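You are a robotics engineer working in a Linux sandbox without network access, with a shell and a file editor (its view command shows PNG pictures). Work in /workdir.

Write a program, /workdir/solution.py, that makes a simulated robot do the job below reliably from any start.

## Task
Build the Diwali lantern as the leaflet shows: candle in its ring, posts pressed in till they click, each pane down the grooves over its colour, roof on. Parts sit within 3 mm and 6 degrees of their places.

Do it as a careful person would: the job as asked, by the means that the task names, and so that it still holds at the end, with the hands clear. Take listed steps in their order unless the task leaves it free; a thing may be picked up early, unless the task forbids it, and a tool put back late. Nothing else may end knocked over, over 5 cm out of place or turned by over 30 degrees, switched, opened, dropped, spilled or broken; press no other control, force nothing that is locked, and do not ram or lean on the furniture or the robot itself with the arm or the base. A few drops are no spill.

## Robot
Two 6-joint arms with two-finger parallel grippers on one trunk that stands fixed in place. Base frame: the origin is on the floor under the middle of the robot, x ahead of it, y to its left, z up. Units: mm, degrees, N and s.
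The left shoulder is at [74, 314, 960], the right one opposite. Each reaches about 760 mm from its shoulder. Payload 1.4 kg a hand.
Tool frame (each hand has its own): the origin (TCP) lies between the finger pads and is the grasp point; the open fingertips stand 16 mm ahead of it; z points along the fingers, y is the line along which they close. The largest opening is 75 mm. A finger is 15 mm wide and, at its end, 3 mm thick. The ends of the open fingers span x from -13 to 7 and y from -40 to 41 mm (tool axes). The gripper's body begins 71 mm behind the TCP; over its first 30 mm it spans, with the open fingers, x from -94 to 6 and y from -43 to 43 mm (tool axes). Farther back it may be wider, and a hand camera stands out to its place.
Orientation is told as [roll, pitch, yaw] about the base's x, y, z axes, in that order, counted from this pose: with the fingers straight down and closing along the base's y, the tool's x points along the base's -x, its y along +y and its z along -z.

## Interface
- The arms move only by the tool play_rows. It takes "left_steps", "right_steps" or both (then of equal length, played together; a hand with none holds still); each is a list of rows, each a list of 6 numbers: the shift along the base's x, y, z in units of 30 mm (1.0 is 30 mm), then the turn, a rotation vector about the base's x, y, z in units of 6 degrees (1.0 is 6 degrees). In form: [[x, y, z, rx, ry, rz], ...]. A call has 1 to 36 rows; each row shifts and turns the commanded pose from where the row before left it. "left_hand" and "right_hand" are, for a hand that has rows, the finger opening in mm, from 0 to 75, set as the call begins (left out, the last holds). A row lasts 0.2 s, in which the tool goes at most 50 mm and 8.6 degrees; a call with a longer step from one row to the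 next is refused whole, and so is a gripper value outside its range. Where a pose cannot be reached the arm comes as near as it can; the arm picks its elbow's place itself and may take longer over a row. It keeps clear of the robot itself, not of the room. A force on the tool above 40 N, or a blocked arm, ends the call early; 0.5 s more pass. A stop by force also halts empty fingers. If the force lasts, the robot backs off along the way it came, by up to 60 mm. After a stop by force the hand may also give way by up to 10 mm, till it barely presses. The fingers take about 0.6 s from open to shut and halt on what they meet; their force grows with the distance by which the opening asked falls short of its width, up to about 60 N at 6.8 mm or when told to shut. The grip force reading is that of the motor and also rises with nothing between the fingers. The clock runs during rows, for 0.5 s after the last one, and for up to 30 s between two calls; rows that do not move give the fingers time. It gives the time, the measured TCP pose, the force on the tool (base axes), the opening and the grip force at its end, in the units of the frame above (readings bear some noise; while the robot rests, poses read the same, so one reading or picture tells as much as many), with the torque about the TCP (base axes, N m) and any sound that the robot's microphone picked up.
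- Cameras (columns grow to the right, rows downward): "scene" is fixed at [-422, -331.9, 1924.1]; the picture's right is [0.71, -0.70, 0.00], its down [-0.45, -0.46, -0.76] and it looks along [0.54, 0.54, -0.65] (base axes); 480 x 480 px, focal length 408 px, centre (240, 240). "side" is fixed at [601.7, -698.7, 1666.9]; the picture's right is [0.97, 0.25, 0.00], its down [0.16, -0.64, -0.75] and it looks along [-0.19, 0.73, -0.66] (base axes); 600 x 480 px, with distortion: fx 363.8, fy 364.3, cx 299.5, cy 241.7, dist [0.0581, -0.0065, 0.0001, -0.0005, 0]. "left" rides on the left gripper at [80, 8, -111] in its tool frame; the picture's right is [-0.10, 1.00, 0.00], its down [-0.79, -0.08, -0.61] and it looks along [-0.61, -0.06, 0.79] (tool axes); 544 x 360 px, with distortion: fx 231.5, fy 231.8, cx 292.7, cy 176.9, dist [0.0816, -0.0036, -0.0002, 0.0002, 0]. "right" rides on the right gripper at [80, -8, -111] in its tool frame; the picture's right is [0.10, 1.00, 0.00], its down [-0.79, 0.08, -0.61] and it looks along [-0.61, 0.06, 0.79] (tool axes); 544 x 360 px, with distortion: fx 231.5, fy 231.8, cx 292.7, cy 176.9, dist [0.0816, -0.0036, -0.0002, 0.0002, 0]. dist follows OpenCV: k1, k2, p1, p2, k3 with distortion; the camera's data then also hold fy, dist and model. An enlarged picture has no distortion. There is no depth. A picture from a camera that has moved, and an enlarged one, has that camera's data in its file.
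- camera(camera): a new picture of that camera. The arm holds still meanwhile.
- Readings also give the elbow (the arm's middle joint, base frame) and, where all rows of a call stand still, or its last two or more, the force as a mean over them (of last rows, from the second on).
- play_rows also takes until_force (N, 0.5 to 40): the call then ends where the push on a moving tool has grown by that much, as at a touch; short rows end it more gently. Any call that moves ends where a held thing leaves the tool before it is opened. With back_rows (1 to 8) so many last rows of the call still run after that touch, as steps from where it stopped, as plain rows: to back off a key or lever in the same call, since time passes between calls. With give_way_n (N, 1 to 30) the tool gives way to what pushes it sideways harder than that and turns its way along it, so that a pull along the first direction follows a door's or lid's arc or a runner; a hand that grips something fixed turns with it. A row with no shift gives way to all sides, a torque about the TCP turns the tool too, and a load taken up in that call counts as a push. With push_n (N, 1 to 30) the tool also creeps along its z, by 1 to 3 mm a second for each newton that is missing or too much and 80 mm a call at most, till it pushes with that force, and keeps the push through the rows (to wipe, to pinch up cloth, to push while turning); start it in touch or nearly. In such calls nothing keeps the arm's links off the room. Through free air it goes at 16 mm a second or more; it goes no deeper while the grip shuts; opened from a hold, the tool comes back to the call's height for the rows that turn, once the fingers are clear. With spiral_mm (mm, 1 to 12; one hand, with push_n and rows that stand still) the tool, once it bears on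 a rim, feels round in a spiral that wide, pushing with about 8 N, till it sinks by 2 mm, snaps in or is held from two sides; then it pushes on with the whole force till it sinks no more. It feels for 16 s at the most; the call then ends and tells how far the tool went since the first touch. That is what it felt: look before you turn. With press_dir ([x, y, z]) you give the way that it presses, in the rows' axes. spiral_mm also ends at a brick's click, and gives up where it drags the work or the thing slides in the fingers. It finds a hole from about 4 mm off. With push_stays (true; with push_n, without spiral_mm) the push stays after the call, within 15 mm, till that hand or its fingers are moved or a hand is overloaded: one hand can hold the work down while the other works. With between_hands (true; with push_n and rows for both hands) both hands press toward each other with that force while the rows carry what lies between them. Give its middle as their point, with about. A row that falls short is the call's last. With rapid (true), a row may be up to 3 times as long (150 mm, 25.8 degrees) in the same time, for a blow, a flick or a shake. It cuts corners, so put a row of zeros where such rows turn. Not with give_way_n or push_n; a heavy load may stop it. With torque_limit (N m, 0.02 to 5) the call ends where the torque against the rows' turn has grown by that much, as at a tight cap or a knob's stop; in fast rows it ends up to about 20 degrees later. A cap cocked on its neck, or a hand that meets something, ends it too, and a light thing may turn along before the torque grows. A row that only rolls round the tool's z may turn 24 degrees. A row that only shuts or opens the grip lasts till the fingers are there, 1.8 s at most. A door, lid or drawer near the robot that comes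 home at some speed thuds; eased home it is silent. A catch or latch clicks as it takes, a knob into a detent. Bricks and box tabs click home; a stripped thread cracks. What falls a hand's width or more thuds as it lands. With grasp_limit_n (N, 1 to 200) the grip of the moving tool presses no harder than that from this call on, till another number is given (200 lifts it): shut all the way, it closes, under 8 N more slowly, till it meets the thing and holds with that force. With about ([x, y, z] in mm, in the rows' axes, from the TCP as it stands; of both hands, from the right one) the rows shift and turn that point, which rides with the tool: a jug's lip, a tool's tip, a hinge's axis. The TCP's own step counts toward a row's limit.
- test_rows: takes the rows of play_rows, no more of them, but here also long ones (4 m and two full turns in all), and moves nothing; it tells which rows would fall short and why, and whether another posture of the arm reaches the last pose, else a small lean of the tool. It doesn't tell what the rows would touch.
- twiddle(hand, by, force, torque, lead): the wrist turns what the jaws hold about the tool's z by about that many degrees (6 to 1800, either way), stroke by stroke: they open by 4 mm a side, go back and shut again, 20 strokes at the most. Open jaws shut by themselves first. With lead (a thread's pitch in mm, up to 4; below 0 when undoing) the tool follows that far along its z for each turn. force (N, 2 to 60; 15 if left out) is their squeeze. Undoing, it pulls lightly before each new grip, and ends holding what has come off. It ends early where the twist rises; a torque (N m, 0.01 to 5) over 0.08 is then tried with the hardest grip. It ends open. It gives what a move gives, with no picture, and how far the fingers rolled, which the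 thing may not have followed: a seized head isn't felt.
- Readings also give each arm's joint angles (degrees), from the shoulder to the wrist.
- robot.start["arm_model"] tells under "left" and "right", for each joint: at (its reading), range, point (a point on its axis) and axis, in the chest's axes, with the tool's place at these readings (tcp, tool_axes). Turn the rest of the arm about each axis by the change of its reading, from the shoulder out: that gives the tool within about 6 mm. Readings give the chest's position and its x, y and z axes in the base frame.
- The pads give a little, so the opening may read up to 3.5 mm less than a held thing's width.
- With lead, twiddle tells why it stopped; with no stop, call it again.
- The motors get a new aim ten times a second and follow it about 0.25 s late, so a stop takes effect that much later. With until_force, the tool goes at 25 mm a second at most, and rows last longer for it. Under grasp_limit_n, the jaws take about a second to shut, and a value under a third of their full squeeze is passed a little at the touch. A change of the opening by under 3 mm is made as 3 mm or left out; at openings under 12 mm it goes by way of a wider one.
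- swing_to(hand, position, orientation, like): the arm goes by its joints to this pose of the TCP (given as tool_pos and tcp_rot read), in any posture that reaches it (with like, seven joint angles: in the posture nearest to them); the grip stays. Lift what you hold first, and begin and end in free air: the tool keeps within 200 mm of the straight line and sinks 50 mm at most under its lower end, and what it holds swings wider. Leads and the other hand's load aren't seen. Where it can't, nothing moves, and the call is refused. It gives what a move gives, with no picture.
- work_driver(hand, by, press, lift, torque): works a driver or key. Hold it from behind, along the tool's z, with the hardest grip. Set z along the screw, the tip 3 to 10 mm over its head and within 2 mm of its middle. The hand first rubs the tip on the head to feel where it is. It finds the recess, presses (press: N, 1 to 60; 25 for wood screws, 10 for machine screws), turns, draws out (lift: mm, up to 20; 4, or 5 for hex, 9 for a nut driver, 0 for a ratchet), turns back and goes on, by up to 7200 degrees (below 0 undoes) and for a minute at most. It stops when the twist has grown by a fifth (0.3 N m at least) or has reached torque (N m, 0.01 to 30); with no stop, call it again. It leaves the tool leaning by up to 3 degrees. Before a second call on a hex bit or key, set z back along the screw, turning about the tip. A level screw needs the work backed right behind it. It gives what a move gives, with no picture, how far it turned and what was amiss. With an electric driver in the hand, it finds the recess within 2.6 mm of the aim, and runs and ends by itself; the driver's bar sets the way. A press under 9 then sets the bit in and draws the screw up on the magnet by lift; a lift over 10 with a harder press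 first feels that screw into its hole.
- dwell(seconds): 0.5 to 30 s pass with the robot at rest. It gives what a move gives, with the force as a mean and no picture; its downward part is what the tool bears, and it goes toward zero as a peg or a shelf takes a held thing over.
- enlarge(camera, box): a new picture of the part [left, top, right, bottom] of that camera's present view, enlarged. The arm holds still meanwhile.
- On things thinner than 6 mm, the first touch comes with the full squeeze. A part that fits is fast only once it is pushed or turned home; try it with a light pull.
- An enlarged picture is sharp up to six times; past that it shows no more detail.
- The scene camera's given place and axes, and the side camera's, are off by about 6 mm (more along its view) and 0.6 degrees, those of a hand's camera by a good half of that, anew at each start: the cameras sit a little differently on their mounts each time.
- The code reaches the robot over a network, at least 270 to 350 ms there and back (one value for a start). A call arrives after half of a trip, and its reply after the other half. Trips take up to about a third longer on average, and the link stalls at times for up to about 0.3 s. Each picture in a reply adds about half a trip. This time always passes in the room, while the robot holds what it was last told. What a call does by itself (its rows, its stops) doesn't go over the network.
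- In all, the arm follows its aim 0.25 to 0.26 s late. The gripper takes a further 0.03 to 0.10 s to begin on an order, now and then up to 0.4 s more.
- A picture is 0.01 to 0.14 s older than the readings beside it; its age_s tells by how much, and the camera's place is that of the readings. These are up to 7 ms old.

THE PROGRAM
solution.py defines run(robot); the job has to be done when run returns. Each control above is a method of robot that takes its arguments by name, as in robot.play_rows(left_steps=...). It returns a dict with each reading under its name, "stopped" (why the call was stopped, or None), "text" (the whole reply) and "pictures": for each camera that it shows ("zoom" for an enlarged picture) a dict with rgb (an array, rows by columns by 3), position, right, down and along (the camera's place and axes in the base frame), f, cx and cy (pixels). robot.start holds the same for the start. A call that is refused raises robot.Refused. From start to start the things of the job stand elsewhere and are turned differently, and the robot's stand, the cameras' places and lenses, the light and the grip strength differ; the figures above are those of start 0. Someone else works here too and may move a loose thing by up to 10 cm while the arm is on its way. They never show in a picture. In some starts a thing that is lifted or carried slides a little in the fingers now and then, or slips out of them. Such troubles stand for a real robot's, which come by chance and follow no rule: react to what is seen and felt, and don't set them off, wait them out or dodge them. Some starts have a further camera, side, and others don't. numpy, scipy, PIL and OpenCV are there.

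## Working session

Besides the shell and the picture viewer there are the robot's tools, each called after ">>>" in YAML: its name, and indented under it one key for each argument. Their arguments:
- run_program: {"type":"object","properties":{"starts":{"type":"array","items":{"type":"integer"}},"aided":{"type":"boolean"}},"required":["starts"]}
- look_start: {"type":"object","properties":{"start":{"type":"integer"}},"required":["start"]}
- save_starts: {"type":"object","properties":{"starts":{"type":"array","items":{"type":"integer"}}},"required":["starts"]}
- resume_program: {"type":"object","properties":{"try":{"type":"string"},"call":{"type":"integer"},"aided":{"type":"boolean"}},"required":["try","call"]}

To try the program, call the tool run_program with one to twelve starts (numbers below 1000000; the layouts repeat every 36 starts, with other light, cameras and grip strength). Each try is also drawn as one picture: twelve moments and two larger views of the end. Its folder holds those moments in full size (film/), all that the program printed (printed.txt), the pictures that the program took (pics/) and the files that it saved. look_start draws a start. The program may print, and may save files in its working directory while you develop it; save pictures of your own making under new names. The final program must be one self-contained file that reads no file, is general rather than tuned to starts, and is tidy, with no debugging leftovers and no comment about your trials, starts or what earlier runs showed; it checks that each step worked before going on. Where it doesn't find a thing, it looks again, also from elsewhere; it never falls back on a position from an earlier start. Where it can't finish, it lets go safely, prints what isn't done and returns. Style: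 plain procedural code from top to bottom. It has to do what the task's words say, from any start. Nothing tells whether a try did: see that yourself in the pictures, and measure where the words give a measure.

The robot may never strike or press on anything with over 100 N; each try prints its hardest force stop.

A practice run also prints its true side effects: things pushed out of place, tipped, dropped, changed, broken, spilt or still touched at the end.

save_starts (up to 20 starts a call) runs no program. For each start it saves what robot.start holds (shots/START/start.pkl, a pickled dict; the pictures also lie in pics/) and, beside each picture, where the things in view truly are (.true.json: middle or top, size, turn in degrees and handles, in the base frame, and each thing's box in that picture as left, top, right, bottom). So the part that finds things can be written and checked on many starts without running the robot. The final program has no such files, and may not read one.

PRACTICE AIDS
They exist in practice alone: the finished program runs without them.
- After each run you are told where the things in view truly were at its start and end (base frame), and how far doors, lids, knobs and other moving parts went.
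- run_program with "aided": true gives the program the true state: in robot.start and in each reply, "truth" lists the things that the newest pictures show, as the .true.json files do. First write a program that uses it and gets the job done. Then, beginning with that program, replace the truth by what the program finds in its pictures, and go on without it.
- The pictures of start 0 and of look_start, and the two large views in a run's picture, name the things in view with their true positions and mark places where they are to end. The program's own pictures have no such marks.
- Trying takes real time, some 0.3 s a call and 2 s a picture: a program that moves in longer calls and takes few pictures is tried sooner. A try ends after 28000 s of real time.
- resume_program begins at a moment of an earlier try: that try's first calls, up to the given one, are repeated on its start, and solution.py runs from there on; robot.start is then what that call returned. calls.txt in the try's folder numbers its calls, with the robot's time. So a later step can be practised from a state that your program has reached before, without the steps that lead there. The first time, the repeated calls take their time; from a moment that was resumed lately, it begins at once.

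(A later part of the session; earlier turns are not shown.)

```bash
    if share < 0.45:
        raise Trouble("the %s is not seen in the fingers" % part["kind"])
    part["pose"], part["grip"] = T, inv(T) @ tool(hand)
    return spread


def frame_parts():
    return [p for p in PARTS if p["seat"] is not None and p["kind"] in ("base", "post")]


def find_frame(view, about):
    """Where the view shows the base with its posts, and the covariance in the axes given; None if it does not."""
    model, others = combine([(KINDS[p["kind"]]["model"], p["seat"]) for p in frame_parts()]), occluders(*frame_parts())
    B = part_of("base")["pose"]
    B = fit([view], model, B, [8, 8, 4, 0.6, 0.6, 1], [16, 16, 0, 0, 0, 0], 1.6, ray_frame(view, B[:3, 3]), others)[0]
    B, share, spread = fit([view], model, B, [3, 3, 3, 0.6, 0.6, 1], [3, 3, 3, 0, 0, 2], 1.2, about, others)
    dbg("frame", view["id"], part_of("base")["pose"], B, share)  #DBG
    return (B, spread) if share > 0.42 else None


def measure(robot, hand, part, seat):
    """Where the held part is, seen from its seat: both hands' cameras measure it against the lantern."""
    base = part_of("base")
    part["pose"] = tool(hand) @ inv(part["grip"])
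    near = look(robot, hand, np.vstack([extent(part), apply(part["pose"], ring(50, -15, 8))]), 6)
    far = look(robot, OTHER[hand], np.vstack([extent(p) for p in frame_parts()] + [extent(part, 60)]), 6)
    spread, P = check_held(robot, hand, part, near), part["pose"]
    near_frame, far_frame = find_frame(near, P), find_frame(far, P)
    if near_frame is None and far_frame is None:
        raise Trouble("the base is not where it was", base)
    B, doubt = near_frame or (base["pose"], np.diag([3, 3, 3, 0.6, 0.6, 1]) ** 2)
    results = [(near, B, P, spread + doubt)]
    if far_frame:
        far["pose"] = B @ inv(far_frame[0]) @ far["pose"]
        others = [(model, B @ inv(base["pose"]) @ T) for model, T in occluders(part)]
        T, share, spread = fit([far], KINDS[part["kind"]]["model"], P, [3, 3, 3, 1, 1, 1], [7, 7, 5, 0, 0, 0], 1.2, others=others)
        results.append((far, B, T, far_frame[1] + (spread if share > 0.4 else 100 * np.eye(6))))
    information, total = np.zeros((6, 6)), np.zeros(6)
    for view, B, T, spread in results:
        ray = np.r_[apply(inv(T), view["pose"][:3, 3]), 0, 0, 0] * 0.003
        weight = inv(spread + np.outer(ray, ray) + np.diag([0.08] * 3 + [0.15] * 3) ** 2)
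        information, total = information + weight, total + weight @ difference(np.eye(4), inv(B @ seat) @ T)
        dbg("measure", part["kind"], view["id"], T, B, difference(np.eye(4), inv(B @ seat) @ T), np.sqrt(np.diag(inv(weight))))  #DBG
    x = np.linalg.solve(information, total)
    note_pose(base, P @ inv(pose_of(x)) @ inv(seat))
    dbg("fused", part["kind"], x, np.sqrt(np.diag(inv(information))))  #DBG
    return x


def check_seated(robot, hands, part, seat):
    """How far a part is off its seat, by the first of these hands' cameras that shows it there; None if none does."""
    base, model = part_of("base"), KINDS[part["kind"]]["model"]
    for hand in hands:
        part["pose"] = base["pose"] @ seat
        view = look(robot, hand, np.vstack([extent(p) for p in frame_parts() + [part]]), 6)
        found = find_frame(view, base["pose"])
        view["pose"] = base["pose"] @ inv(found[0]) @ view["pose"] if found else view["pose"]
        for spans, step in (([0, 0, 3, 0, 0, 0], 1.0), ([4, 4, 48 if part["kind"] == "pane" else 12, 5, 5, 0], 2.0)) if found else ():
            T, share, _ = fit([view], model, part["pose"], [1.5, 1.5, 5, 1.5, 1.5, 2], spans, step, others=occluders(part))
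            dbg("seated", part["kind"], view["id"], T, found[0], share, 1, difference(np.eye(4), inv(part["pose"]) @ T))  #DBG
            if share > 0.45:
                part["pose"] = T
                return difference(np.eye(4), inv(base["pose"] @ seat) @ T)
    return None


# ---------------------------------------------------------------- handling

def checked(stopped):
    if stopped:
        raise Trouble("a move was cut short: " + stopped)


def safe_height():
    return columns_of(standing_parts())[:, 2].max() + 50


def parking(hand):
    return shift(290, 430 * HANDS[hand], 1000) @ pointing(25 * HANDS[hand], 10)


def make_room(robot, hand, poses):
    """Parks the other hand if it is empty and in the way."""
    other = OTHER[hand]
    if ARMS[other]["load"] is None and min(hands_apart(tool(other), T) for T in poses) < 76:
        move(robot, other, [raised(other, tool(other), safe_height()), parking(other)])


def travel(robot, hand, T, opening=75):
    """Takes the empty hand to a pose by way of a height that clears the parts."""
    poses = [raised(hand, P, safe_height()) for P in (tool(hand), T)] + [T]
    make_room(robot, hand, between(hand, poses[0], poses[1], 40) + [T])
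    poses = [P for P, last in zip(poses, [tool(hand)] + poses) if norm(difference(last, P)) > 2]
    return move(robot, hand, poses or [T], **{hand + "_hand": opening})


def holds(hand, part):
    return abs(ARMS[hand]["width"] - KINDS[part["kind"]]["width"] + 1) < 3.5


def take(robot, hand, part, tilt, spin):
    """Looks at the part from just above it, comes down round it and grips it."""
    name, kind, colour = part["kind"], KINDS[part["kind"]], part["colour"]
    grip = grip_on(name, tilt, spin)
    drop = max(c[2] for c in kind["columns"]) - kind["grip"] + 24
    for _ in range(3):
        before = upright(part)
        checked(travel(robot, hand, shift(0, 0, drop) @ before @ grip, kind["opening"]))
        if not check_standing(robot, hand, part):
            raise Trouble("the %s is not where it was" % name, part)
        if norm(difference(before, upright(part))[:2]) < 7:
            break
    if part["colour"] != colour:
        raise Trouble("the pane has another colour than it seemed to")
    checked(land(robot, hand, upright(part) @ grip, drop - 8, free=name != "base"))
    set_fingers(robot, hand, 0, grasp_limit_n=kind["force"])
    if not holds(hand, part):
        let_go(robot, hand, part)
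        raise Trouble("the fingers missed the " + name, part)
    grip = inv(upright(part)) @ tool(hand)
    part["grip"], part["home"] = grip @ shift(0, apply(inv(grip), (0, 0, kind["grip"]))[1], 0), part["pose"]
    ARMS[hand]["load"] = part


def let_go(robot, hand, part):
    """Takes the strain off the arm, opens the fingers and rises clear."""
    glide(robot, hand, [ARMS[hand]["q"]] * 2)
    set_fingers(robot, hand, KINDS[part["kind"]]["opening"])
    ARMS[hand]["load"] = None
    top = apply(part["pose"], (0, 0, max(c[2] for c in KINDS[part["kind"]]["columns"])))[2]
    move(robot, hand, [shift(0, 0, np.clip(top + 25 - tool(hand)[2, 3], 25, 60)) @ tool(hand)], 12)


def pick_up(robot, part, seat):
    """Takes a part in the way that suits its seat and lifts it clear of the others. Returns the hand."""
    room, hand, tilt, spin = plan_carry(part, part_of("base")["pose"] @ seat)
    dbg("plan", part["kind"], room, hand, tilt, spin)  #DBG
    if room < -15:
        raise Trouble("no hand can carry the %s to its place" % part["kind"])
    take(robot, hand, part, tilt, spin)
    way = way_out(hand, part["kind"], upright(part), part["grip"], (0, 35), columns_of(standing_parts()))[0]
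    checked(move(robot, hand, way[1:2], 12))
    checked(move(robot, hand, way[2:]))
    check_held(robot, hand, part)
    return hand


def line_up(robot, hand, part, seat):
    """Brings the held part to hover right over its seat. Returns the tool's pose that would seat it."""
    kind = KINDS[part["kind"]]
    goal = part_of("base")["pose"] @ seat @ part["grip"]
    for attempt in range(8):
        checked(land(robot, hand, shift(0, 0, kind["hover"]) @ goal, 8))
        x = measure(robot, hand, part, seat)
        goal = part["pose"] @ inv(pose_of(x)) @ part["grip"]
        if norm(x[:2] / kind["play"]) < 1 + 0.15 * attempt and abs(x[2] - kind["hover"]) < 5 and norm(x[3:5]) < 1.2 and abs(x[5]) < 3:
            return goal
    raise Trouble("the %s would not line up" % part["kind"])


def above(hand, goal):
    return tool(hand)[2, 3] - goal[2, 3]


def enter(robot, hand, part, seat):
    """Lowers the held part into its seat; where it meets a rim, feels for the way in or starts anew."""
    name, kind = part["kind"], KINDS[part["kind"]]
    for attempt in range(4):
        goal = line_up(robot, hand, part, seat)
        checked(sink(robot, hand, above(hand, goal) - kind["entry"]))
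        dbg("entry", name, above(hand, goal) - kind["entry"], difference(goal, tool(hand)))  #DBG
        if 5 <= above(hand, goal) - kind["entry"] < 12 and (name == "candle" or name != "pane" and attempt):
            play(robot, hand, [ARMS[hand]["command"]] * 3, push_n=4, spiral_mm=4, press_dir=[0, 0, -1])
            dbg("spiral", name, above(hand, goal) - kind["entry"], difference(goal, tool(hand)))  #DBG
        if above(hand, goal) - kind["entry"] < 5:
            return goal
        checked(move(robot, hand, [shift(0, 0, kind["hover"] + 4) @ goal], 8))
    raise Trouble("the %s would not go in" % name)


def clicked(hand):
    return "snap" in ARMS[hand]["heard"] or "click" in ARMS[hand]["heard"]


def press(robot, hand, goal, forces):
    """Pushes down to the goal ever harder, till something clicks."""
    for force in forces:
        if clicked(hand) or glide(robot, hand, [joints_for(hand, shift(0, 0, -above(hand, goal) - 1) @ tool(hand))] * 3, 3, push=force):
            return
        dbg("press", force, above(hand, goal), ARMS[hand]["heard"])  #DBG


def tamp(robot, hand, part, seat, forces):
    """Presses on the top of a part with the shut fingertips, till it is home."""
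    top = shift(0, 0, KINDS[part["kind"]]["columns"][0][2])
    tips = [standing(*(part["pose"] @ top)[:3, 3], yaw_of(tool(hand) @ DOWN)) @ pointing(0, tilt) @ shift(-1, 0, -16) for tilt in range(0, 46, 5)]
    T = next((T for T in tips if slack(hand, shift(0, 0, 25) @ T, columns_of([])) > 8), tips[-1])
    checked(travel(robot, hand, shift(0, 0, 25) @ T, 0))
    for _ in range(2):
        checked(land(robot, hand, shift(0, 0, 6) @ T, 8))
    press(robot, hand, shift(0, 0, (part_of("base")["pose"] @ seat)[2, 3] - part["pose"][2, 3]) @ T, forces)
    move(robot, hand, [shift(0, 0, 40) @ T], 10)
    set_fingers(robot, hand, 75)


def put_in(robot, hand, part, seat):
    """Carries the held part to its seat, puts it in and makes sure that it is home."""
    name, base, watcher = part["kind"], part_of("base"), OTHER[hand]
    columns, way = columns_of(standing_parts()), seat_way(name, part["grip"])
    seat = seat @ turn("z", best_turn(hand, name, base["pose"] @ seat, part["grip"], way, columns)[1])
    poses = way_out(hand, name, base["pose"] @ seat, part["grip"], way, columns)[0]
    travel(robot, watcher, plan_watch(watcher, apply(base["pose"] @ seat, (0, 0, KINDS[name]["hover"] - 8)), poses + [tool(hand)]))
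    checked(move(robot, hand, poses[:0:-1]))
    check_held(robot, hand, part)
    ARMS[hand]["heard"] = ""
    goal = enter(robot, hand, part, seat)
    if name == "post":
        press(robot, hand, goal, (6, 12, 18, 24, 30))
    if name == "pane":
        checked(sink(robot, hand, above(hand, goal) - seat_way(name, part["grip"])[0], 8))
    part["pose"] = base["pose"] @ seat
    let_go(robot, hand, part)
    for attempt in range(3):
        travel(robot, hand, raised(hand, tool(hand), safe_height()))
        x = check_seated(robot, (hand, watcher) if name == "pane" else (watcher, hand), part, seat)
        if x is None:
            raise Trouble("the %s is not seen in its place" % name, part)
        if norm(x[:2]) < 2.8 and x[2] < 3.2 and norm(x[3:5]) < 3 and (name != "post" or clicked(hand)):
            part["seat"], part["pose"] = seat, base["pose"] @ seat
            return
        if name not in ("post", "pane") or attempt == 2:
            raise Trouble("the %s is not home" % name)
        tamp(robot, hand, part, seat, (10, 18, 26, 32, 37) if name == "post" else (3, 6))


def move_base(robot, goal):
    """Carries the base by its ring, just off the board, to this pose."""
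    base = part_of("base")
    start, columns, plans = base["pose"], columns_of(standing_parts(base)), []
    there = standing(*goal[:2, 3], start[2, 3], yaw_of(start) + wrap(yaw_of(goal) - yaw_of(start), 60))
    for hand, tilt, aside in itertools.product(HANDS, range(0, 36, 5), range(-90, 91, 15)):
        spin = bearing(hand, start[:3, 3]) + aside - yaw_of(start)
        poses = [P @ grip_on("base", tilt, spin) for P in (start, there)]
        room = min(slack(hand, P, columns) for P in poses[:1] + between(hand, *poses, 30))
        plans.append((min(room, 25) - 0.3 * abs(tilt - 5) - 0.02 * abs(aside), hand, tilt, spin))
    _, hand, tilt, spin = max(plans)
    dbg("plan", "base", max(plans), start, there)  #DBG
    take(robot, hand, base, tilt, spin)
    lifted = shift(0, 0, 14) @ tool(hand)
    for weight in (4, 6, 8, 10, 12):
        checked(glide(robot, hand, [joints_for(hand, lifted)] * 3, 12, push=-weight))
        if above(hand, lifted) > -7:
            break
    checked(move(robot, hand, [shift(0, 0, 14) @ there @ base["grip"]], 10, push=-weight))
    checked(glide(robot, hand, [joints_for(hand, there @ base["grip"])] * 2, 6))
    note_pose(base, shift(0, 0, -above(hand, there @ base["grip"])) @ tool(hand) @ inv(base["grip"]))
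    dbg("carried", base["pose"], weight)  #DBG
    let_go(robot, hand, base)
    if not check_standing(robot, hand, base):
        raise Trouble("the base is not where it was put", base)
    travel(robot, hand, parking(hand))


E
cat > src/i_survey.py <<'E'
# ---------------------------------------------------------------- survey

def sight_base(robot, hand, B):
    """Looks at the base from five very different postures. Returns the sightings."""
    b, sightings = B[:3, 3], []
    poses = [viewpoint(hand, b, bearing(hand, b) + d, tilt, distance, roll)
             for d, tilt, distance, roll in itertools.product((-35, 0, 35), (5, 20, 35), (300, 360), (-12, 12))]
    poses = [T for T in poses if slack(hand, T, columns_of([])) > 8 and T[2, 3] > b[2] + 180]
    if len(poses) < 5:
        return []
    Q = np.array([inverse(hand, T) for T in poses])
    chosen = [norm(Q - Q.mean(0), axis=1).argmax()]
    while len(chosen) < 5:
        chosen.append(np.min([norm(Q - Q[k], axis=1) for k in chosen], 0).argmax())
    for k in sorted(chosen, key=lambda k: Q[k, 5]):
        move(robot, hand, [poses[k]])
        view = look(robot, hand, b + ring(115, 0, 8))
        T = find_base(view, [b[2]])
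        if T is not None:
            T, _, spread = fit([view], BASE, T, [15, 15, 15, 4, 4, 4])
            sightings.append((hand, view["q"], inv(view["pose"]) @ T, spread))
            b = T[:3, 3]
    return sightings


def get_bearings(robot):
    """Calibrates the cameras on the fingers and the arms on the base. Returns the base's pose, or None."""
    B, sightings = None, []
    for hand in HANDS:
        travel(robot, hand, parking(hand))
    for hand, side in HANDS.items():
        mounted, seen = False, []
        for x, y, heading, tilt in ((330, 200, -25, 15), (290, 130, -15, 0), (370, 200, -35, 10), (300, 260, -50, 5), (400, 100, -30, 20)):
            move(robot, hand, [shift(x, y * side, 1005) @ pointing(heading * side, tilt)])
            mounted = mounted or fit_mount(look(robot, hand, apply(tool(hand), [(0, 50, 20), (0, -50, 20), (0, 0, -15)])), hand)
            view = look(robot, hand)
            view["white"] = ARMS[hand]["white"] = white_of(view)
            B = find_base(view, range(700, 850, 35)) if B is None else B
            if mounted and B is not None:
                seen = sight_base(robot, hand, B)
                B = B if len(seen) > 2 else None
            if len(seen) > 2:
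                break
        travel(robot, hand, parking(hand))
        if len(seen) < 3:
            return None
        sightings += seen
    return calibrate(sightings)


def look_around(robot, hand, spots, count, tried):
    """Takes wide pictures from the poses that together show these spots best, away from the views tried."""
    columns, eyes, poses, shown = columns_of(standing_parts()), [], [], []
    z = max(spots[0, 2] + 270, columns[:, 2].max() + 70)
    for x, y, heading, tilt in itertools.product(range(240, 600, 60), range(0, 560, 70), range(-90, 91, 30), (0, 12, 24)):
        T = shift(x, y * HANDS[hand], z) @ pointing(heading, tilt)
        if slack(hand, T, columns) > 10 and (ARMS[OTHER[hand]]["load"] is None or hands_apart(T, tool(OTHER[hand])) > 90):
            camera = T @ ARMS[hand]["mount"]
            c = apply(inv(camera), [spots, spots + (0, 0, 125)])
            inside = (abs(c[..., 0]) < 0.9 * c[..., 2]) & (abs(c[..., 1] + 0.35 * c[..., 2]) < 0.38 * c[..., 2])
            shown.append(inside.all(0) / norm(c[0], axis=1))
            eyes.append(camera[:3, 3])
            poses.append(T)
    need, fresh, chosen, views = np.ones(len(spots)), np.ones(len(poses)), [], []
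    for view in tried:
        fresh[norm(eyes - view["pose"][:3, 3], axis=1) < 50] *= 0.3
    for _ in range(count):
        k = (fresh * (shown @ need)).argmax()
        need[shown[k] > 0] *= 0.35
        fresh[norm(eyes - eyes[k], axis=1) < 70] *= 0.3
        chosen.append(poses[k])
    for T in sorted(chosen, key=lambda T: yaw_of(T @ DOWN) * HANDS[hand]):
        travel(robot, hand, T)
        views.append(look(robot, hand))
        if part_of("base")["pose"] is not None:
            register(views[-1], part_of("base")["pose"])
    return views


def places_for(views, kind, board):
    """Scored places where the views may show a part of this kind standing."""
    if kind == "pane":
        return [place for colour in HUES for place in scan(views, pane_looks(colour), board, range(0, 180, 30), 4.0, 25, 5)]
    if kind == "post":
        return scan(views, POST_LOOKS, board + 14, (30,), 3.0, 20, 12)
    if kind == "candle":
        return scan(views, CANDLE_LOOKS, board, (0,), 3.0, 30, 3)
    return scan(views, ROOF_LOOKS if kind == "roof" else BASE_LOOKS, board + 14 * (kind == "base"), range(0, 60, 10), 5.0, 60, 3)


def inspect(robot, hand, part):
    """Checks in a picture from near by that a part is at its rough pose, and measures it."""
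    columns, middle = columns_of(standing_parts()), extent(part).mean(0)
    poses = [viewpoint(hand, middle, bearing(hand, middle) + d, tilt, distance)
             for d, tilt, distance in itertools.product((0, -30, 30, -60, 60), (10, 0, 20, 35), (270, 320, 380))]
    travel(robot, hand, max(poses, key=lambda T: min(slack(hand, T, columns), T[2, 3] - columns[:, 2].max() - 40, 8)))
    return check_standing(robot, hand, part, 16, 8)


def add_part(kind, pose, colour=None):
    PARTS.append({"kind": kind, "pose": pose, "seat": None, "colour": colour})
    return PARTS[-1]


def survey(robot):
    """Calibrates the robot and finds every part."""
    B = get_bearings(robot)
    for _ in range(2):
        B = get_bearings(robot) if B is None else B
    if B is None:
        raise Trouble("the base was not found")
    base, board, views, found = add_part("base", B), B[2, 3] - 14, [], {}
    base["seat"] = np.eye(4)
    for _ in range(3):
        fresh = []
        for hand, side in HANDS.items():
            spots = np.array([(x, y * side, board) for x in range(240, 661, 30) for y in range(30, 511, 30)])
            dbg("tag", "survey")  #DBG
            fresh += look_around(robot, hand, spots, 6, views)
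            dbg("tag", "x")  #DBG
            travel(robot, hand, parking(hand))
        views += fresh
        for kind in {"post", "pane", "candle", "roof"} - set(found):
            places = places_for(fresh, kind, board)
            T = lay_pattern(places, RACK if kind == "post" else ROW) if kind in FIXTURES else places[0][1] if places else None
            dbg("found", kind, T, [round(float(s), 2) for s, _ in places])  #DBG
            found.update({} if T is None else {kind: T})
        if len(found) == 4:
            break
    else:
        raise Trouble("not found: " + ", ".join({"post", "pane", "candle", "roof"} - set(found)))
    base["marks"] = marks_on(views, B)
    add_part("candle", found["candle"])
    for spot in RACK:
        add_part("post", found["post"] @ standing(*spot, 30))
    for spot in ROW:
        T = found["pane"] @ shift(*spot)
        add_part("pane", T, colour_at(views, apply(T, PANE_FACE)))
    add_part("roof", found["roof"])
    dbg("survey", [(p["kind"], p["pose"], p["colour"]) for p in PARTS], base["marks"])  #DBG


def find_again(robot, part):
    """Looks for a part round the place where it was last known, then farther afield."""
    last, views = part["pose"], []
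    board = part_of("base")["pose"][2, 3] - 14
    free = [hand for hand in HANDS if ARMS[hand]["load"] is None]
    hand = max(free, key=lambda hand: HANDS[hand] * last[1, 3])
    for reach, count in ((110, 3), (160, 4), (320, 6)):
        part["pose"] = None
        spots = [(last[0, 3] + x, last[1, 3] + y, board) for x, y in itertools.product(np.linspace(-reach, reach, 9), repeat=2)]
        dbg("tag", "again")  #DBG
        views += look_around(robot, hand, np.array(spots), count, views)
        dbg("tag", "x")  #DBG
        taken = np.array([p["pose"][:2, 3] for p in standing_parts() if p["seat"] is None or part["kind"] != "base"] + [(0, 0)])
        places = [(s, T) for s, T in places_for(views[-count:], part["kind"], board) if norm(taken - T[:2, 3], axis=1).min() > 30]
        for _, T in sorted(places, key=lambda place: -place[0])[:3]:
            note_pose(part, T @ turn("z", 60 * round((yaw_of(last) - yaw_of(T)) / 60) * (part["kind"] == "base")))
            if inspect(robot, hand, part):
                return
    note_pose(part, last)
    raise Trouble("the %s was not found again" % part["kind"])


E
cat > src/j_job.py <<'E'
# ---------------------------------------------------------------- the job

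def holder(part):
    return next((hand for hand in HANDS if ARMS[hand]["load"] is part), None)


def regroup(robot, trouble):
    """After a trouble: sees what the hands still hold, lifts them clear and looks for what is missing."""
    print("Trying again:", trouble.args[0])
    dbg("retry", trouble.args[0])  #DBG
    missing = list(trouble.args[1:])
    for hand, arm in ARMS.items():
        part = arm["load"]
        glide(robot, hand, [arm["q"]] * 5)
        if part is not None and (part["kind"] == "base" or not holds(hand, part)):
            note_pose(part, standing(*tool(hand)[:2, 3], part["home"][2, 3], yaw_of(tool(hand) @ inv(part["grip"]))))
            let_go(robot, hand, part)
            missing = [p for p in missing if p is not part] + [part]
        hanging = 0 if arm["load"] is None else part["grip"][2, 3] - KINDS[part["kind"]]["foot"] - 25
        move(robot, hand, [shift(0, 0, 10) @ tool(hand), raised(hand, tool(hand), safe_height() + hanging)], 15)
    for part in missing:
        find_again(robot, part)


def persist(robot, step, *args):
    """Does a step, and does it again after mending what went wrong."""
    for _ in range(5):
        try:
            return step(robot, *args)
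        except (Trouble, robot.Refused) as trouble:
            regroup(robot, trouble if isinstance(trouble, Trouble) else Trouble(str(trouble)))
    step(robot, *args)


def centre_base(robot):
    """Brings the base to the free spot beside the pane row where both arms reach all round it best."""
    base, panes = part_of("base"), [p for p in PARTS if p["kind"] == "pane"]
    row = standing(*np.mean([p["pose"][:3, 3] for p in panes], 0), yaw_of(panes[0]["pose"]))
    side = np.sign(apply(inv(row), base["pose"][:3, 3])[1])
    spots = apply(row, [(x, y * side, 0) for x in range(-85, 86, 5) for y in range(130, 260, 3)])[:, :2]
    keep = {"post": 130, "pane": 130, "candle": 125, "roof": 185}
    crowding = np.max([keep[p["kind"]] - norm(spots - p["pose"][:2, 3], axis=1) for p in PARTS if p is not base], 0)
    spot = spots[(norm(spots - (340, 0), axis=1) + 10 * np.maximum(crowding, 0)).argmin()]
    if norm(spot - base["pose"][:2, 3]) > 15 or abs(wrap(bearing("right", spot) - yaw_of(base["pose"]), 60)) > 8:
        move_base(robot, standing(*spot, 0, bearing("right", spot)))


def seat_for(part):
    """The free seat that the part is to take: for posts the farthest from the arm first, for panes the nearest."""
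    base = part_of("base")
    if part["kind"] in ("candle", "roof"):
        return shift(0, 0, 103 if part["kind"] == "roof" else 0)
    if part["kind"] == "post":
        seats = [shift(*socket) for socket in SOCKETS]
    else:
        seats = [turn("z", 60 * k) @ shift(60.62, 0, 0) for k in range(6) if base["marks"][k] == part["colour"]]
    seats = [T for T in seats if all(p["seat"] is None or norm(p["seat"][:3, 3] - T[:3, 3]) > 5 for p in PARTS)]
    if not seats:
        raise Trouble("there is no free place for a %s pane" % part["colour"])
    shoulder = (60, 300 * np.sign(part.get("home", part["pose"])[1, 3] - base["pose"][1, 3]))
    seats.sort(key=lambda T: norm((base["pose"] @ T)[:2, 3] - shoulder))
    return seats[-1 if part["kind"] == "post" else 0]


def fit_part(robot, part):
    seat = seat_for(part)
    put_in(robot, holder(part) or pick_up(robot, part, seat), part, seat)


def put_back(robot, hand):
    """Sets what the hand holds down where it was taken from."""
    part = ARMS[hand]["load"]
    way = way_out(hand, part["kind"], part["home"], part["grip"], (0, 35), columns_of(standing_parts()))[0]
    move(robot, hand, [raised(hand, tool(hand), way[2][2, 3]), way[2], way[1]])
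    land(robot, hand, way[0], 25, free=False)
    part["pose"] = part["home"]
    let_go(robot, hand, part)


def run(robot):
    wake(robot)
    dbg("truth", robot.start.get("truth"))  #DBG
    try:
        survey(robot)
        persist(robot, centre_base)
        for kind in ("candle", "post", "pane", "roof"):
            for part in sorted((p for p in PARTS if p["kind"] == kind), key=lambda p: p["pose"][0, 3] - 0.3 * p["pose"][1, 3]):
                persist(robot, fit_part, part)
        print("The lantern is built.")
    except (Trouble, robot.Refused) as trouble:
        left = [p["kind"] for p in PARTS if p["seat"] is None]
        print("Stopped: %s. Not done: %s." % (trouble.args[0], ", ".join(left) or "all of the lantern"))
    finally:  #DBG
        dump()  #DBG
    for hand in HANDS:
        if ARMS[hand]["load"] is not None:
            put_back(robot, hand)
    for hand in HANDS:
        travel(robot, hand, parking(hand))
    dump()  #DBG
E
cat >> src/z_dbg.py <<'E'


def dump():
    import pickle
    pickle.dump(LOG, open('log.pkl', 'wb'))
E
cat > mk.sh <<'E'
#!/bin/bash
cd /workdir; cat src/[a-j]_*.py $1 src/z_dbg.py > solution.py; python -c "import solution" && wc -l solution.py
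E
./mk.sh; python -m pyflakes solution.py 2>/dev/null | head
cat > t58.py <<'E'
exec(open('t55.py').read().split("if __name__")[0]); exec(src('g_plan.py','h_handle.py','i_survey.py','j_job.py'))
for d in sorted(glob.glob('runs/021*')):
    W,t,G=load(d); z=apply(G,(400,0,753))[2]; t0=time.time(); b=things(t,'base')[0]; print(d,marks_on(W,G@standing(*b['centre'][:2],767,b['yaw'])))
    for kind in ('post','pane','candle','roof'):
        P=apply(G,[x['centre'] for x in things(t,kind)])[:,:2]; F=places_for(W,kind,z)
        if kind in FIXTURES:
            pat=RACK if kind=='post' else ROW; T=lay_pattern(F,pat); S=apply(T,pat)
            print('   ',kind,norm(S[:,None,:2]-P,axis=2).min(1),LOG[-1]['a'][1]*100,[colour_at(W,apply(T@shift(*s),PANE_FACE)) for s in pat] if kind=='pane' else '')
        else: print('   ',kind,norm(P-F[0][1][:2,3]).round(1),round(wrap(yaw_of(F[0][1])-yaw_of(G)-things(t,kind)[0]['yaw'],60)),[round(float(s),2) for s,_ in F])
    print('%.1fs'%(time.time()-t0))
E
python t58.py | grep -v '^0\.'
```

```text
1487 solution.py
runs/021_start13 ['green', 'pink', 'yellow', 'green', 'pink', 'yellow']
    post [2. 3. 2. 3. 3. 3.] [38. 29. 32. 19. 37. 26.] 
    pane [2. 2. 2. 2. 2. 2.] [83. 67. 72. 46. 75. 76.] ['pink', 'green', 'yellow', 'green', 'pink', 'yellow']
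    candle 2.1 -18 [0.82]
    roof 5.4 5 [0.59, 0.16, 0.13]
5.9s
runs/021_start15 ['green', 'pink', 'yellow', 'green', 'pink', 'yellow']
    post [2. 3. 3. 3. 4. 4.] [36. 25. 25. 35. 29. 29.] 
    pane [2. 2. 1. 1. 1. 2.] [86. 74. 81. 36. 69. 56.] ['pink', 'green', 'yellow', 'green', 'pink', 'yellow']
    candle 3.5 2 [0.75]
    roof 4.6 7 [0.73]
5.4s
runs/021_start25 ['green', 'pink', 'yellow', 'green', 'pink', 'yellow']
    post [3. 3. 3. 3. 3. 3.] [36. 35. 28. 28. 41. 37.] 
    pane [1. 1. 1. 2. 2. 2.] [68. 74. 75. 57. 68. 67.] ['pink', 'green', 'yellow', 'green', 'pink', 'yellow']
    candle 2.5 -4 [0.71]
    roof 3.7 3 [0.6, 0.11]
5.5s
runs/021_start27 ['green', 'pink', 'yellow', 'green', 'pink', 'yellow']
    post [4. 4. 4. 4. 4. 4.] [25. 27. 10. 26. 19. 23.] 
    pane [2. 1. 1. 2. 3. 4.] [44. 33. 55. 60. 71. 72.] ['pink', 'green', 'yellow', 'green', 'pink', 'yellow']
    candle 1.2 0 [0.39]
    roof 8.9 -5 [0.52, 0.22]
5.5s
runs/021_start29 ['green', 'pink', 'yellow', 'green', 'pink', 'yellow']
    post [5. 4. 5. 4. 4. 4.] [30. 19. 33. 28. 25. 29.] 
    pane [1. 2. 3. 4. 5. 6.] [36. 29. 58. 43. 68. 64.] ['pink', 'green', 'yellow', 'green', 'pink', 'yellow']
    candle 2.9 6 [0.32]
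    roof 5.1 0 [0.6, 0.16, 0.15]
5.9s
runs/021_start31 ['green', 'pink', 'yellow', 'green', 'pink', 'yellow']
    post [2. 3. 1. 3. 2. 3.] [34. 31. 31. 34. 25. 30.] 
    pane [1. 1. 1. 1. 1. 2.] [67. 56. 80. 66. 79. 74.] ['pink', 'green', 'yellow', 'green', 'pink', 'yellow']
    candle 2.1 29 [0.73]
    roof 6.2 3 [0.68, 0.14, 0.12]
5.4s
runs/021_start4 ['green', 'pink', 'yellow', 'green', 'pink', 'yellow']
    post [2. 3. 2. 2. 2. 3.] [44. 44. 34. 31. 41. 43.] 
    pane [2. 1. 1. 1. 1. 1.] [48. 52. 73. 42. 71. 72.] ['pink', 'green', 'yellow', 'green', 'pink', 'yellow']
    candle 3.6 1 [0.78]
    roof 6.7 2 [0.54, 0.11]
5.8s
runs/021_start8 ['green', 'pink', 'yellow', 'green', 'pink', 'yellow']
    post [3. 4. 3. 4. 3. 4.] [34. 35. 20. 25. 28. 22.] 
    pane [1. 1. 1. 1. 1. 1.] [74. 64. 76. 57. 73. 64.] ['pink', 'green', 'yellow', 'green', 'pink', 'yellow']
    candle 6.3 -15 [0.51]
    roof 2.9 0 [0.65, 0.13]
5.7s
```

```bash
cd /workdir && ls && cat mk.sh && wc -l src/* && cat src/a_geom.py src/b_arm.py
```

```text
basefit.py
dev.py
devlib.py
kin.py
lay.py
lib0.py
lib1.py
lib2.py
mk.sh
mont.py
p1.py
p2.py
p3.py
p4.py
p5.py
pics
runs
shots
show.py
solution.py
src
src_old1
start0
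t1.py
t10.py
t11.py
t12.py
t13.py
t14.py
t15.py
t16.py
t17.py
t18.py
t19.py
t2.py
t20.py
t21.py
t22.py
t23.py
t24.py
t25.py
t26.py
t27.py
t28.py
t29.py
t3.py
t30.py
t31.py
t32.py
t33.py
t34.py
t4.py
t40.py
t41.py
t42.py
t43.py
t44.py
t45.py
t46.py
t47.py
t48.py
t49.py
t5.py
t50.py
t51.py
t52.py
t53.py
t54.py
t55.py
t56.py
t57.py
t58.py
t6.py
t7.py
t8.py
t9.py
v
#!/bin/bash
cd /workdir; cat src/[a-j]_*.py $1 src/z_dbg.py > solution.py; python -c "import solution" && wc -l solution.py
   75 src/a_geom.py
  166 src/b_arm.py
  196 src/c_vision.py
   98 src/d_models.py
  176 src/e_find.py
   44 src/f_calib.py
  137 src/g_plan.py
  315 src/h_handle.py
  164 src/i_survey.py
  100 src/j_job.py
   16 src/z_dbg.py
 1487 total
"""Builds the Diwali lantern: candle, six posts, six panes, roof.

Lengths are in mm and angles in degrees. A pose is a 4 x 4 matrix. Parts are measured by
fitting their edges to the hand cameras' pictures, always beside the place they go to.
"""
import itertools

import cv2
import numpy as np
from scipy.optimize import least_squares
from scipy.spatial import ConvexHull
from scipy.spatial.transform import Rotation
from scipy.special import ndtr

inv = np.linalg.inv
norm = np.linalg.norm


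# ---------------------------------------------------------------- poses

def shift(x, y, z):
    T = np.eye(4)
    T[:3, 3] = x, y, z
    return T


def turn(axis, angle):
    i, j = {"x": (1, 2), "y": (2, 0), "z": (0, 1)}[axis]
    T = np.eye(4)
    T[i, i] = T[j, j] = np.cos(np.radians(angle))
    T[j, i] = np.sin(np.radians(angle))
    T[i, j] = -T[j, i]
    return T


def pose_of(x):
    """Pose(s) from [shift, rotation vector]."""
    x = np.asarray(x, float)
    T = np.zeros(x.shape[:-1] + (4, 4))
    T[..., :3, :3] = Rotation.from_rotvec(x[..., 3:], degrees=True).as_matrix()
    T[..., :3, 3] = x[..., :3]
    T[..., 3, 3] = 1
    return T


def difference(A, B):
    """The shift and the turn, in base axes, that take pose A to pose B."""
    spin = Rotation.from_matrix(B[:3, :3] @ A[:3, :3].T).as_rotvec(degrees=True)
    return np.r_[B[:3, 3] - A[:3, 3], spin]


def apply(T, points):
    return np.asarray(points, float) @ T[:3, :3].T + T[:3, 3]


def yaw_of(T):
    return np.degrees(np.arctan2(T[1, 0], T[0, 0]))


def lean_of(T):
    return np.degrees(np.arccos(np.clip(T[2, 2], -1, 1)))


def standing(x, y, z, yaw=0):
    return shift(x, y, z) @ turn("z", yaw)


def level(T):
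    return standing(*T[:3, 3], yaw_of(T))


def wrap(angle, period=360):
    return (angle + period / 2) % period - period / 2


# ---------------------------------------------------------------- arms

HANDS = {"left": 1, "right": -1}
OTHER = {"left": "right", "right": "left"}
DOWN = np.diag([-1.0, 1, -1, 1])
STIFFNESS = np.array([1.3, 1.3, 1.3, 0.24, 0.2, 0.2])       # N m per degree
FRICTION = np.array([0.2, 0.55, 0.35, 0.25, 0.25, 0.25])    # degrees by which a moving joint trails
RUN_UP = np.array([1.1, 1.8, 1.6, 1.4, 1.4, 1.4])           # degrees that surely take up friction and play
ARMS = {}


def forward(hand, q):
    return (shift(60, 300 * HANDS[hand], 960) @ turn("z", q[0]) @ shift(20, 0, 0) @ turn("y", q[1])
            @ shift(0, 0, 264) @ turn("y", q[2]) @ shift(245, 0, 60) @ turn("y", q[3]) @ shift(74, 0, 0)
            @ turn("z", q[4]) @ turn("x", q[5]) @ shift(166.3, 0, -44) @ turn("y", 90))


def inverse(hand, T):
    """Heading, shoulder, elbow, wrist pitch, yaw and roll; out of reach, the arm comes out stretched."""
    wrist = apply(T, [-44, 0, -166.3]) - [60, 300 * HANDS[hand], 960]
    heading = np.degrees(np.arctan2(wrist[1], wrist[0]))
    M = turn("z", -heading) @ T @ turn("y", -90)
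    pitch, yaw = np.degrees([np.arctan2(-M[2, 0], M[0, 0]), np.arcsin(np.clip(M[1, 0], -1, 1))])
    N = turn("z", -yaw) @ turn("y", -pitch) @ M
    x = np.hypot(wrist[0], wrist[1]) - 20 - 74 * np.cos(np.radians(pitch))
    z = wrist[2] + 74 * np.sin(np.radians(pitch))
    span = np.hypot(x, z)
    shoulder = np.arctan2(x, z) - np.arccos(np.clip((264 ** 2 + span ** 2 - 245 ** 2 - 60 ** 2) / (528 * span), -1, 1))
    forearm = np.degrees(np.arctan2(264 * np.cos(shoulder) - z, x - 264 * np.sin(shoulder)) + np.arctan2(60, 245))
    shoulder = np.degrees(shoulder)
    return np.array([heading, shoulder, forearm - shoulder, pitch - forearm, yaw, np.degrees(np.arctan2(N[2, 1], N[1, 1]))])


def joints_for(hand, T):
    return inverse(hand, T) - ARMS[hand]["offset"]


def margin(hand, T):
    """How many degrees the joints keep from the ends of their usable ranges at this pose."""
    q = joints_for(hand, T)
    return min((inverse(hand, T)[2] + 62) / 2, (q[2] + 62) / 2, 50 - q[2], q[1] + 40, *([84, 80, 110] - abs(q[3:])))


def tool(hand):
    return forward(hand, ARMS[hand]["q"] + ARMS[hand]["offset"])


def pointing(heading, tilt):
    """Fingers down, turned to a heading and tilted out along it."""
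    return turn("z", heading) @ turn("y", -tilt) @ DOWN


def bearing(hand, point):
    return np.degrees(np.arctan2(point[1] - 300 * HANDS[hand], point[0] - 60))


def pose_in(reply, hand):
    T = shift(*reply[hand + "_tool_pos"])
    T[:3, :3] = Rotation.from_euler("xyz", reply[hand + "_tcp_rot"], degrees=True).as_matrix()
    return T @ DOWN


def take_readings(reply):
    for hand, arm in ARMS.items():
        arm["q"] = inverse(hand, pose_in(reply, hand))
        arm["width"] = reply[hand + "_grip_width"]


def wake(robot):
    for hand, side in HANDS.items():
        mount = shift(80.5, 7.9 * side, -110.6) @ turn("z", 90 + 5.6 * side) @ turn("x", -37.74)
        ARMS[hand] = {"command": pose_in(robot.start, hand), "offset": np.zeros(6), "bias": np.zeros(6),
                      "sense": np.zeros(6), "mount": mount, "white": np.ones(3), "load": None, "heard": ""}
    take_readings(robot.start)


def play(robot, hand, commands, stride=35, **options):
    """Sends the arm through these commanded poses. Returns why it stopped short, or None."""
    arm = ARMS[hand]
    rows, poses = [], [arm["command"]]
    for T in commands:
        start, move = poses[-1], difference(poses[-1], T)
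        count = int(np.ceil(max(norm(move[:3]) / stride, norm(move[3:]) / 7, 1e-3)))
        for k in range(1, count + 1):
            rows.append((move / count / [30, 30, 30, 6, 6, 6]).tolist())
            poses.append(shift(*start[:3, 3]) @ pose_of(move * k / count) @ shift(*-start[:3, 3]) @ start)
    for k in range(0, len(rows), 36):
        reply = robot.play_rows(**{hand + "_steps": rows[k:k + 36]}, **options)
        take_readings(reply)
        stopped = reply["stopped"] or ("out of reach" if "out of reach" in reply["text"] else None)
        arm["command"] = pose_in(reply, hand) if stopped else poses[min(k + 36, len(rows))]
        arm["heard"] += "".join(line for line in reply["text"].splitlines() if line.startswith("heard"))
        dbg("play", hand, reply)  #DBG
        if stopped:
            return stopped
    return None


def glide(robot, hand, path, stride=35, push=0, steady=False, **options):
    """Follows a path of joint angles, leading each joint by its friction; push is a downward force.

    If steady, the joints start out with just the lead that they have now."""
    arm = ARMS[hand]
    last, commands = arm["q"], []
    bias = inverse(hand, arm["command"]) - last - arm["sense"] * FRICTION if steady else arm["bias"]
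    for q in path:
        arm["sense"] = np.where(abs(q - last) > 0.15, np.sign(q - last), arm["sense"])
        last = np.where(abs(q - last) > 0.15, q, last)
        lead = bias + arm["sense"] * FRICTION
        if push:
            rise = [forward(hand, q + d)[2, 3] - forward(hand, q)[2, 3] for d in 0.01 * np.eye(6)]
            lead = lead - push * np.degrees(rise) / 10 / STIFFNESS
        commands.append(forward(hand, q + lead))
    return play(robot, hand, commands, stride, **options)


def between(hand, A, B, stride):
    """Poses on the way from A to B, which runs round the arm's foot as far as their bearings differ."""
    foot = shift(60, 300 * HANDS[hand], 0)
    a, b = bearing(hand, A[:3, 3]), bearing(hand, B[:3, 3])
    whole = difference(A, B)
    count = int(np.ceil(max(norm(whole[:3]) / stride, norm(whole[3:]) / 6, 1e-3)))
    A, B = turn("z", -a) @ inv(foot) @ A, turn("z", -b) @ inv(foot) @ B
    move, at = difference(A, B), shift(*A[:3, 3])
    return [foot @ turn("z", a + (b - a) * s) @ at @ pose_of(move * s) @ inv(at) @ A for s in np.arange(1, count + 1) / count]


def move(robot, hand, poses, stride=30, **options):
    """Moves through these poses, with a short halt at each corner."""
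    path, last = [], tool(hand)
    for T in poses:
        path += path[-1:] + [joints_for(hand, P) for P in between(hand, last, T, stride)]
        last = T
    return glide(robot, hand, path, 45, **options)


def land(robot, hand, T, drop=12, free=True, **options):
    """Comes straight down on T by drop, after a run-up that moves each joint the same way every time.

    In free air, what the arm misses by teaches it how far to lead its joints."""
    arm = ARMS[hand]
    goal = joints_for(hand, T)
    fall = goal - joints_for(hand, shift(0, 0, drop) @ T)
    still = abs(fall) < np.minimum(1.0, 12 / drop)
    fall[still] = 0
    top = goal - fall * (1 + 10 / drop) - still * RUN_UP
    count = int(np.ceil(drop / 7))
    path = [top, top, (top + goal - fall) / 2] + [goal - fall * (1 - k / count) for k in range(count + 1)] + [goal]
    stopped = glide(robot, hand, path, 25, **options)
    dbg("land", hand, drop, free, difference(T, tool(hand)), arm["q"] - goal, arm["bias"].copy(), still * 1, goal, fall)  #DBG
    if free and not stopped:
        aside = joints_for(hand, shift(0, 0, tool(hand)[2, 3] - T[2, 3]) @ T) - arm["q"]
        arm["bias"] += np.clip(0.45 * aside + 0.15 * (goal - arm["q"]), -0.5, 0.5)
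    return stopped


def sink(robot, hand, depth, stride=5):
    """Goes on straight down from where a landing has come to rest."""
    depths = np.linspace(0, depth, int(np.ceil(depth / stride)) + 1)[1:]
    return glide(robot, hand, [joints_for(hand, shift(0, 0, -d) @ tool(hand)) for d in depths], 25, steady=True)


def set_fingers(robot, hand, opening, **options):
    play(robot, hand, [ARMS[hand]["command"]] * 5, **{hand + "_hand": opening}, **options)
```

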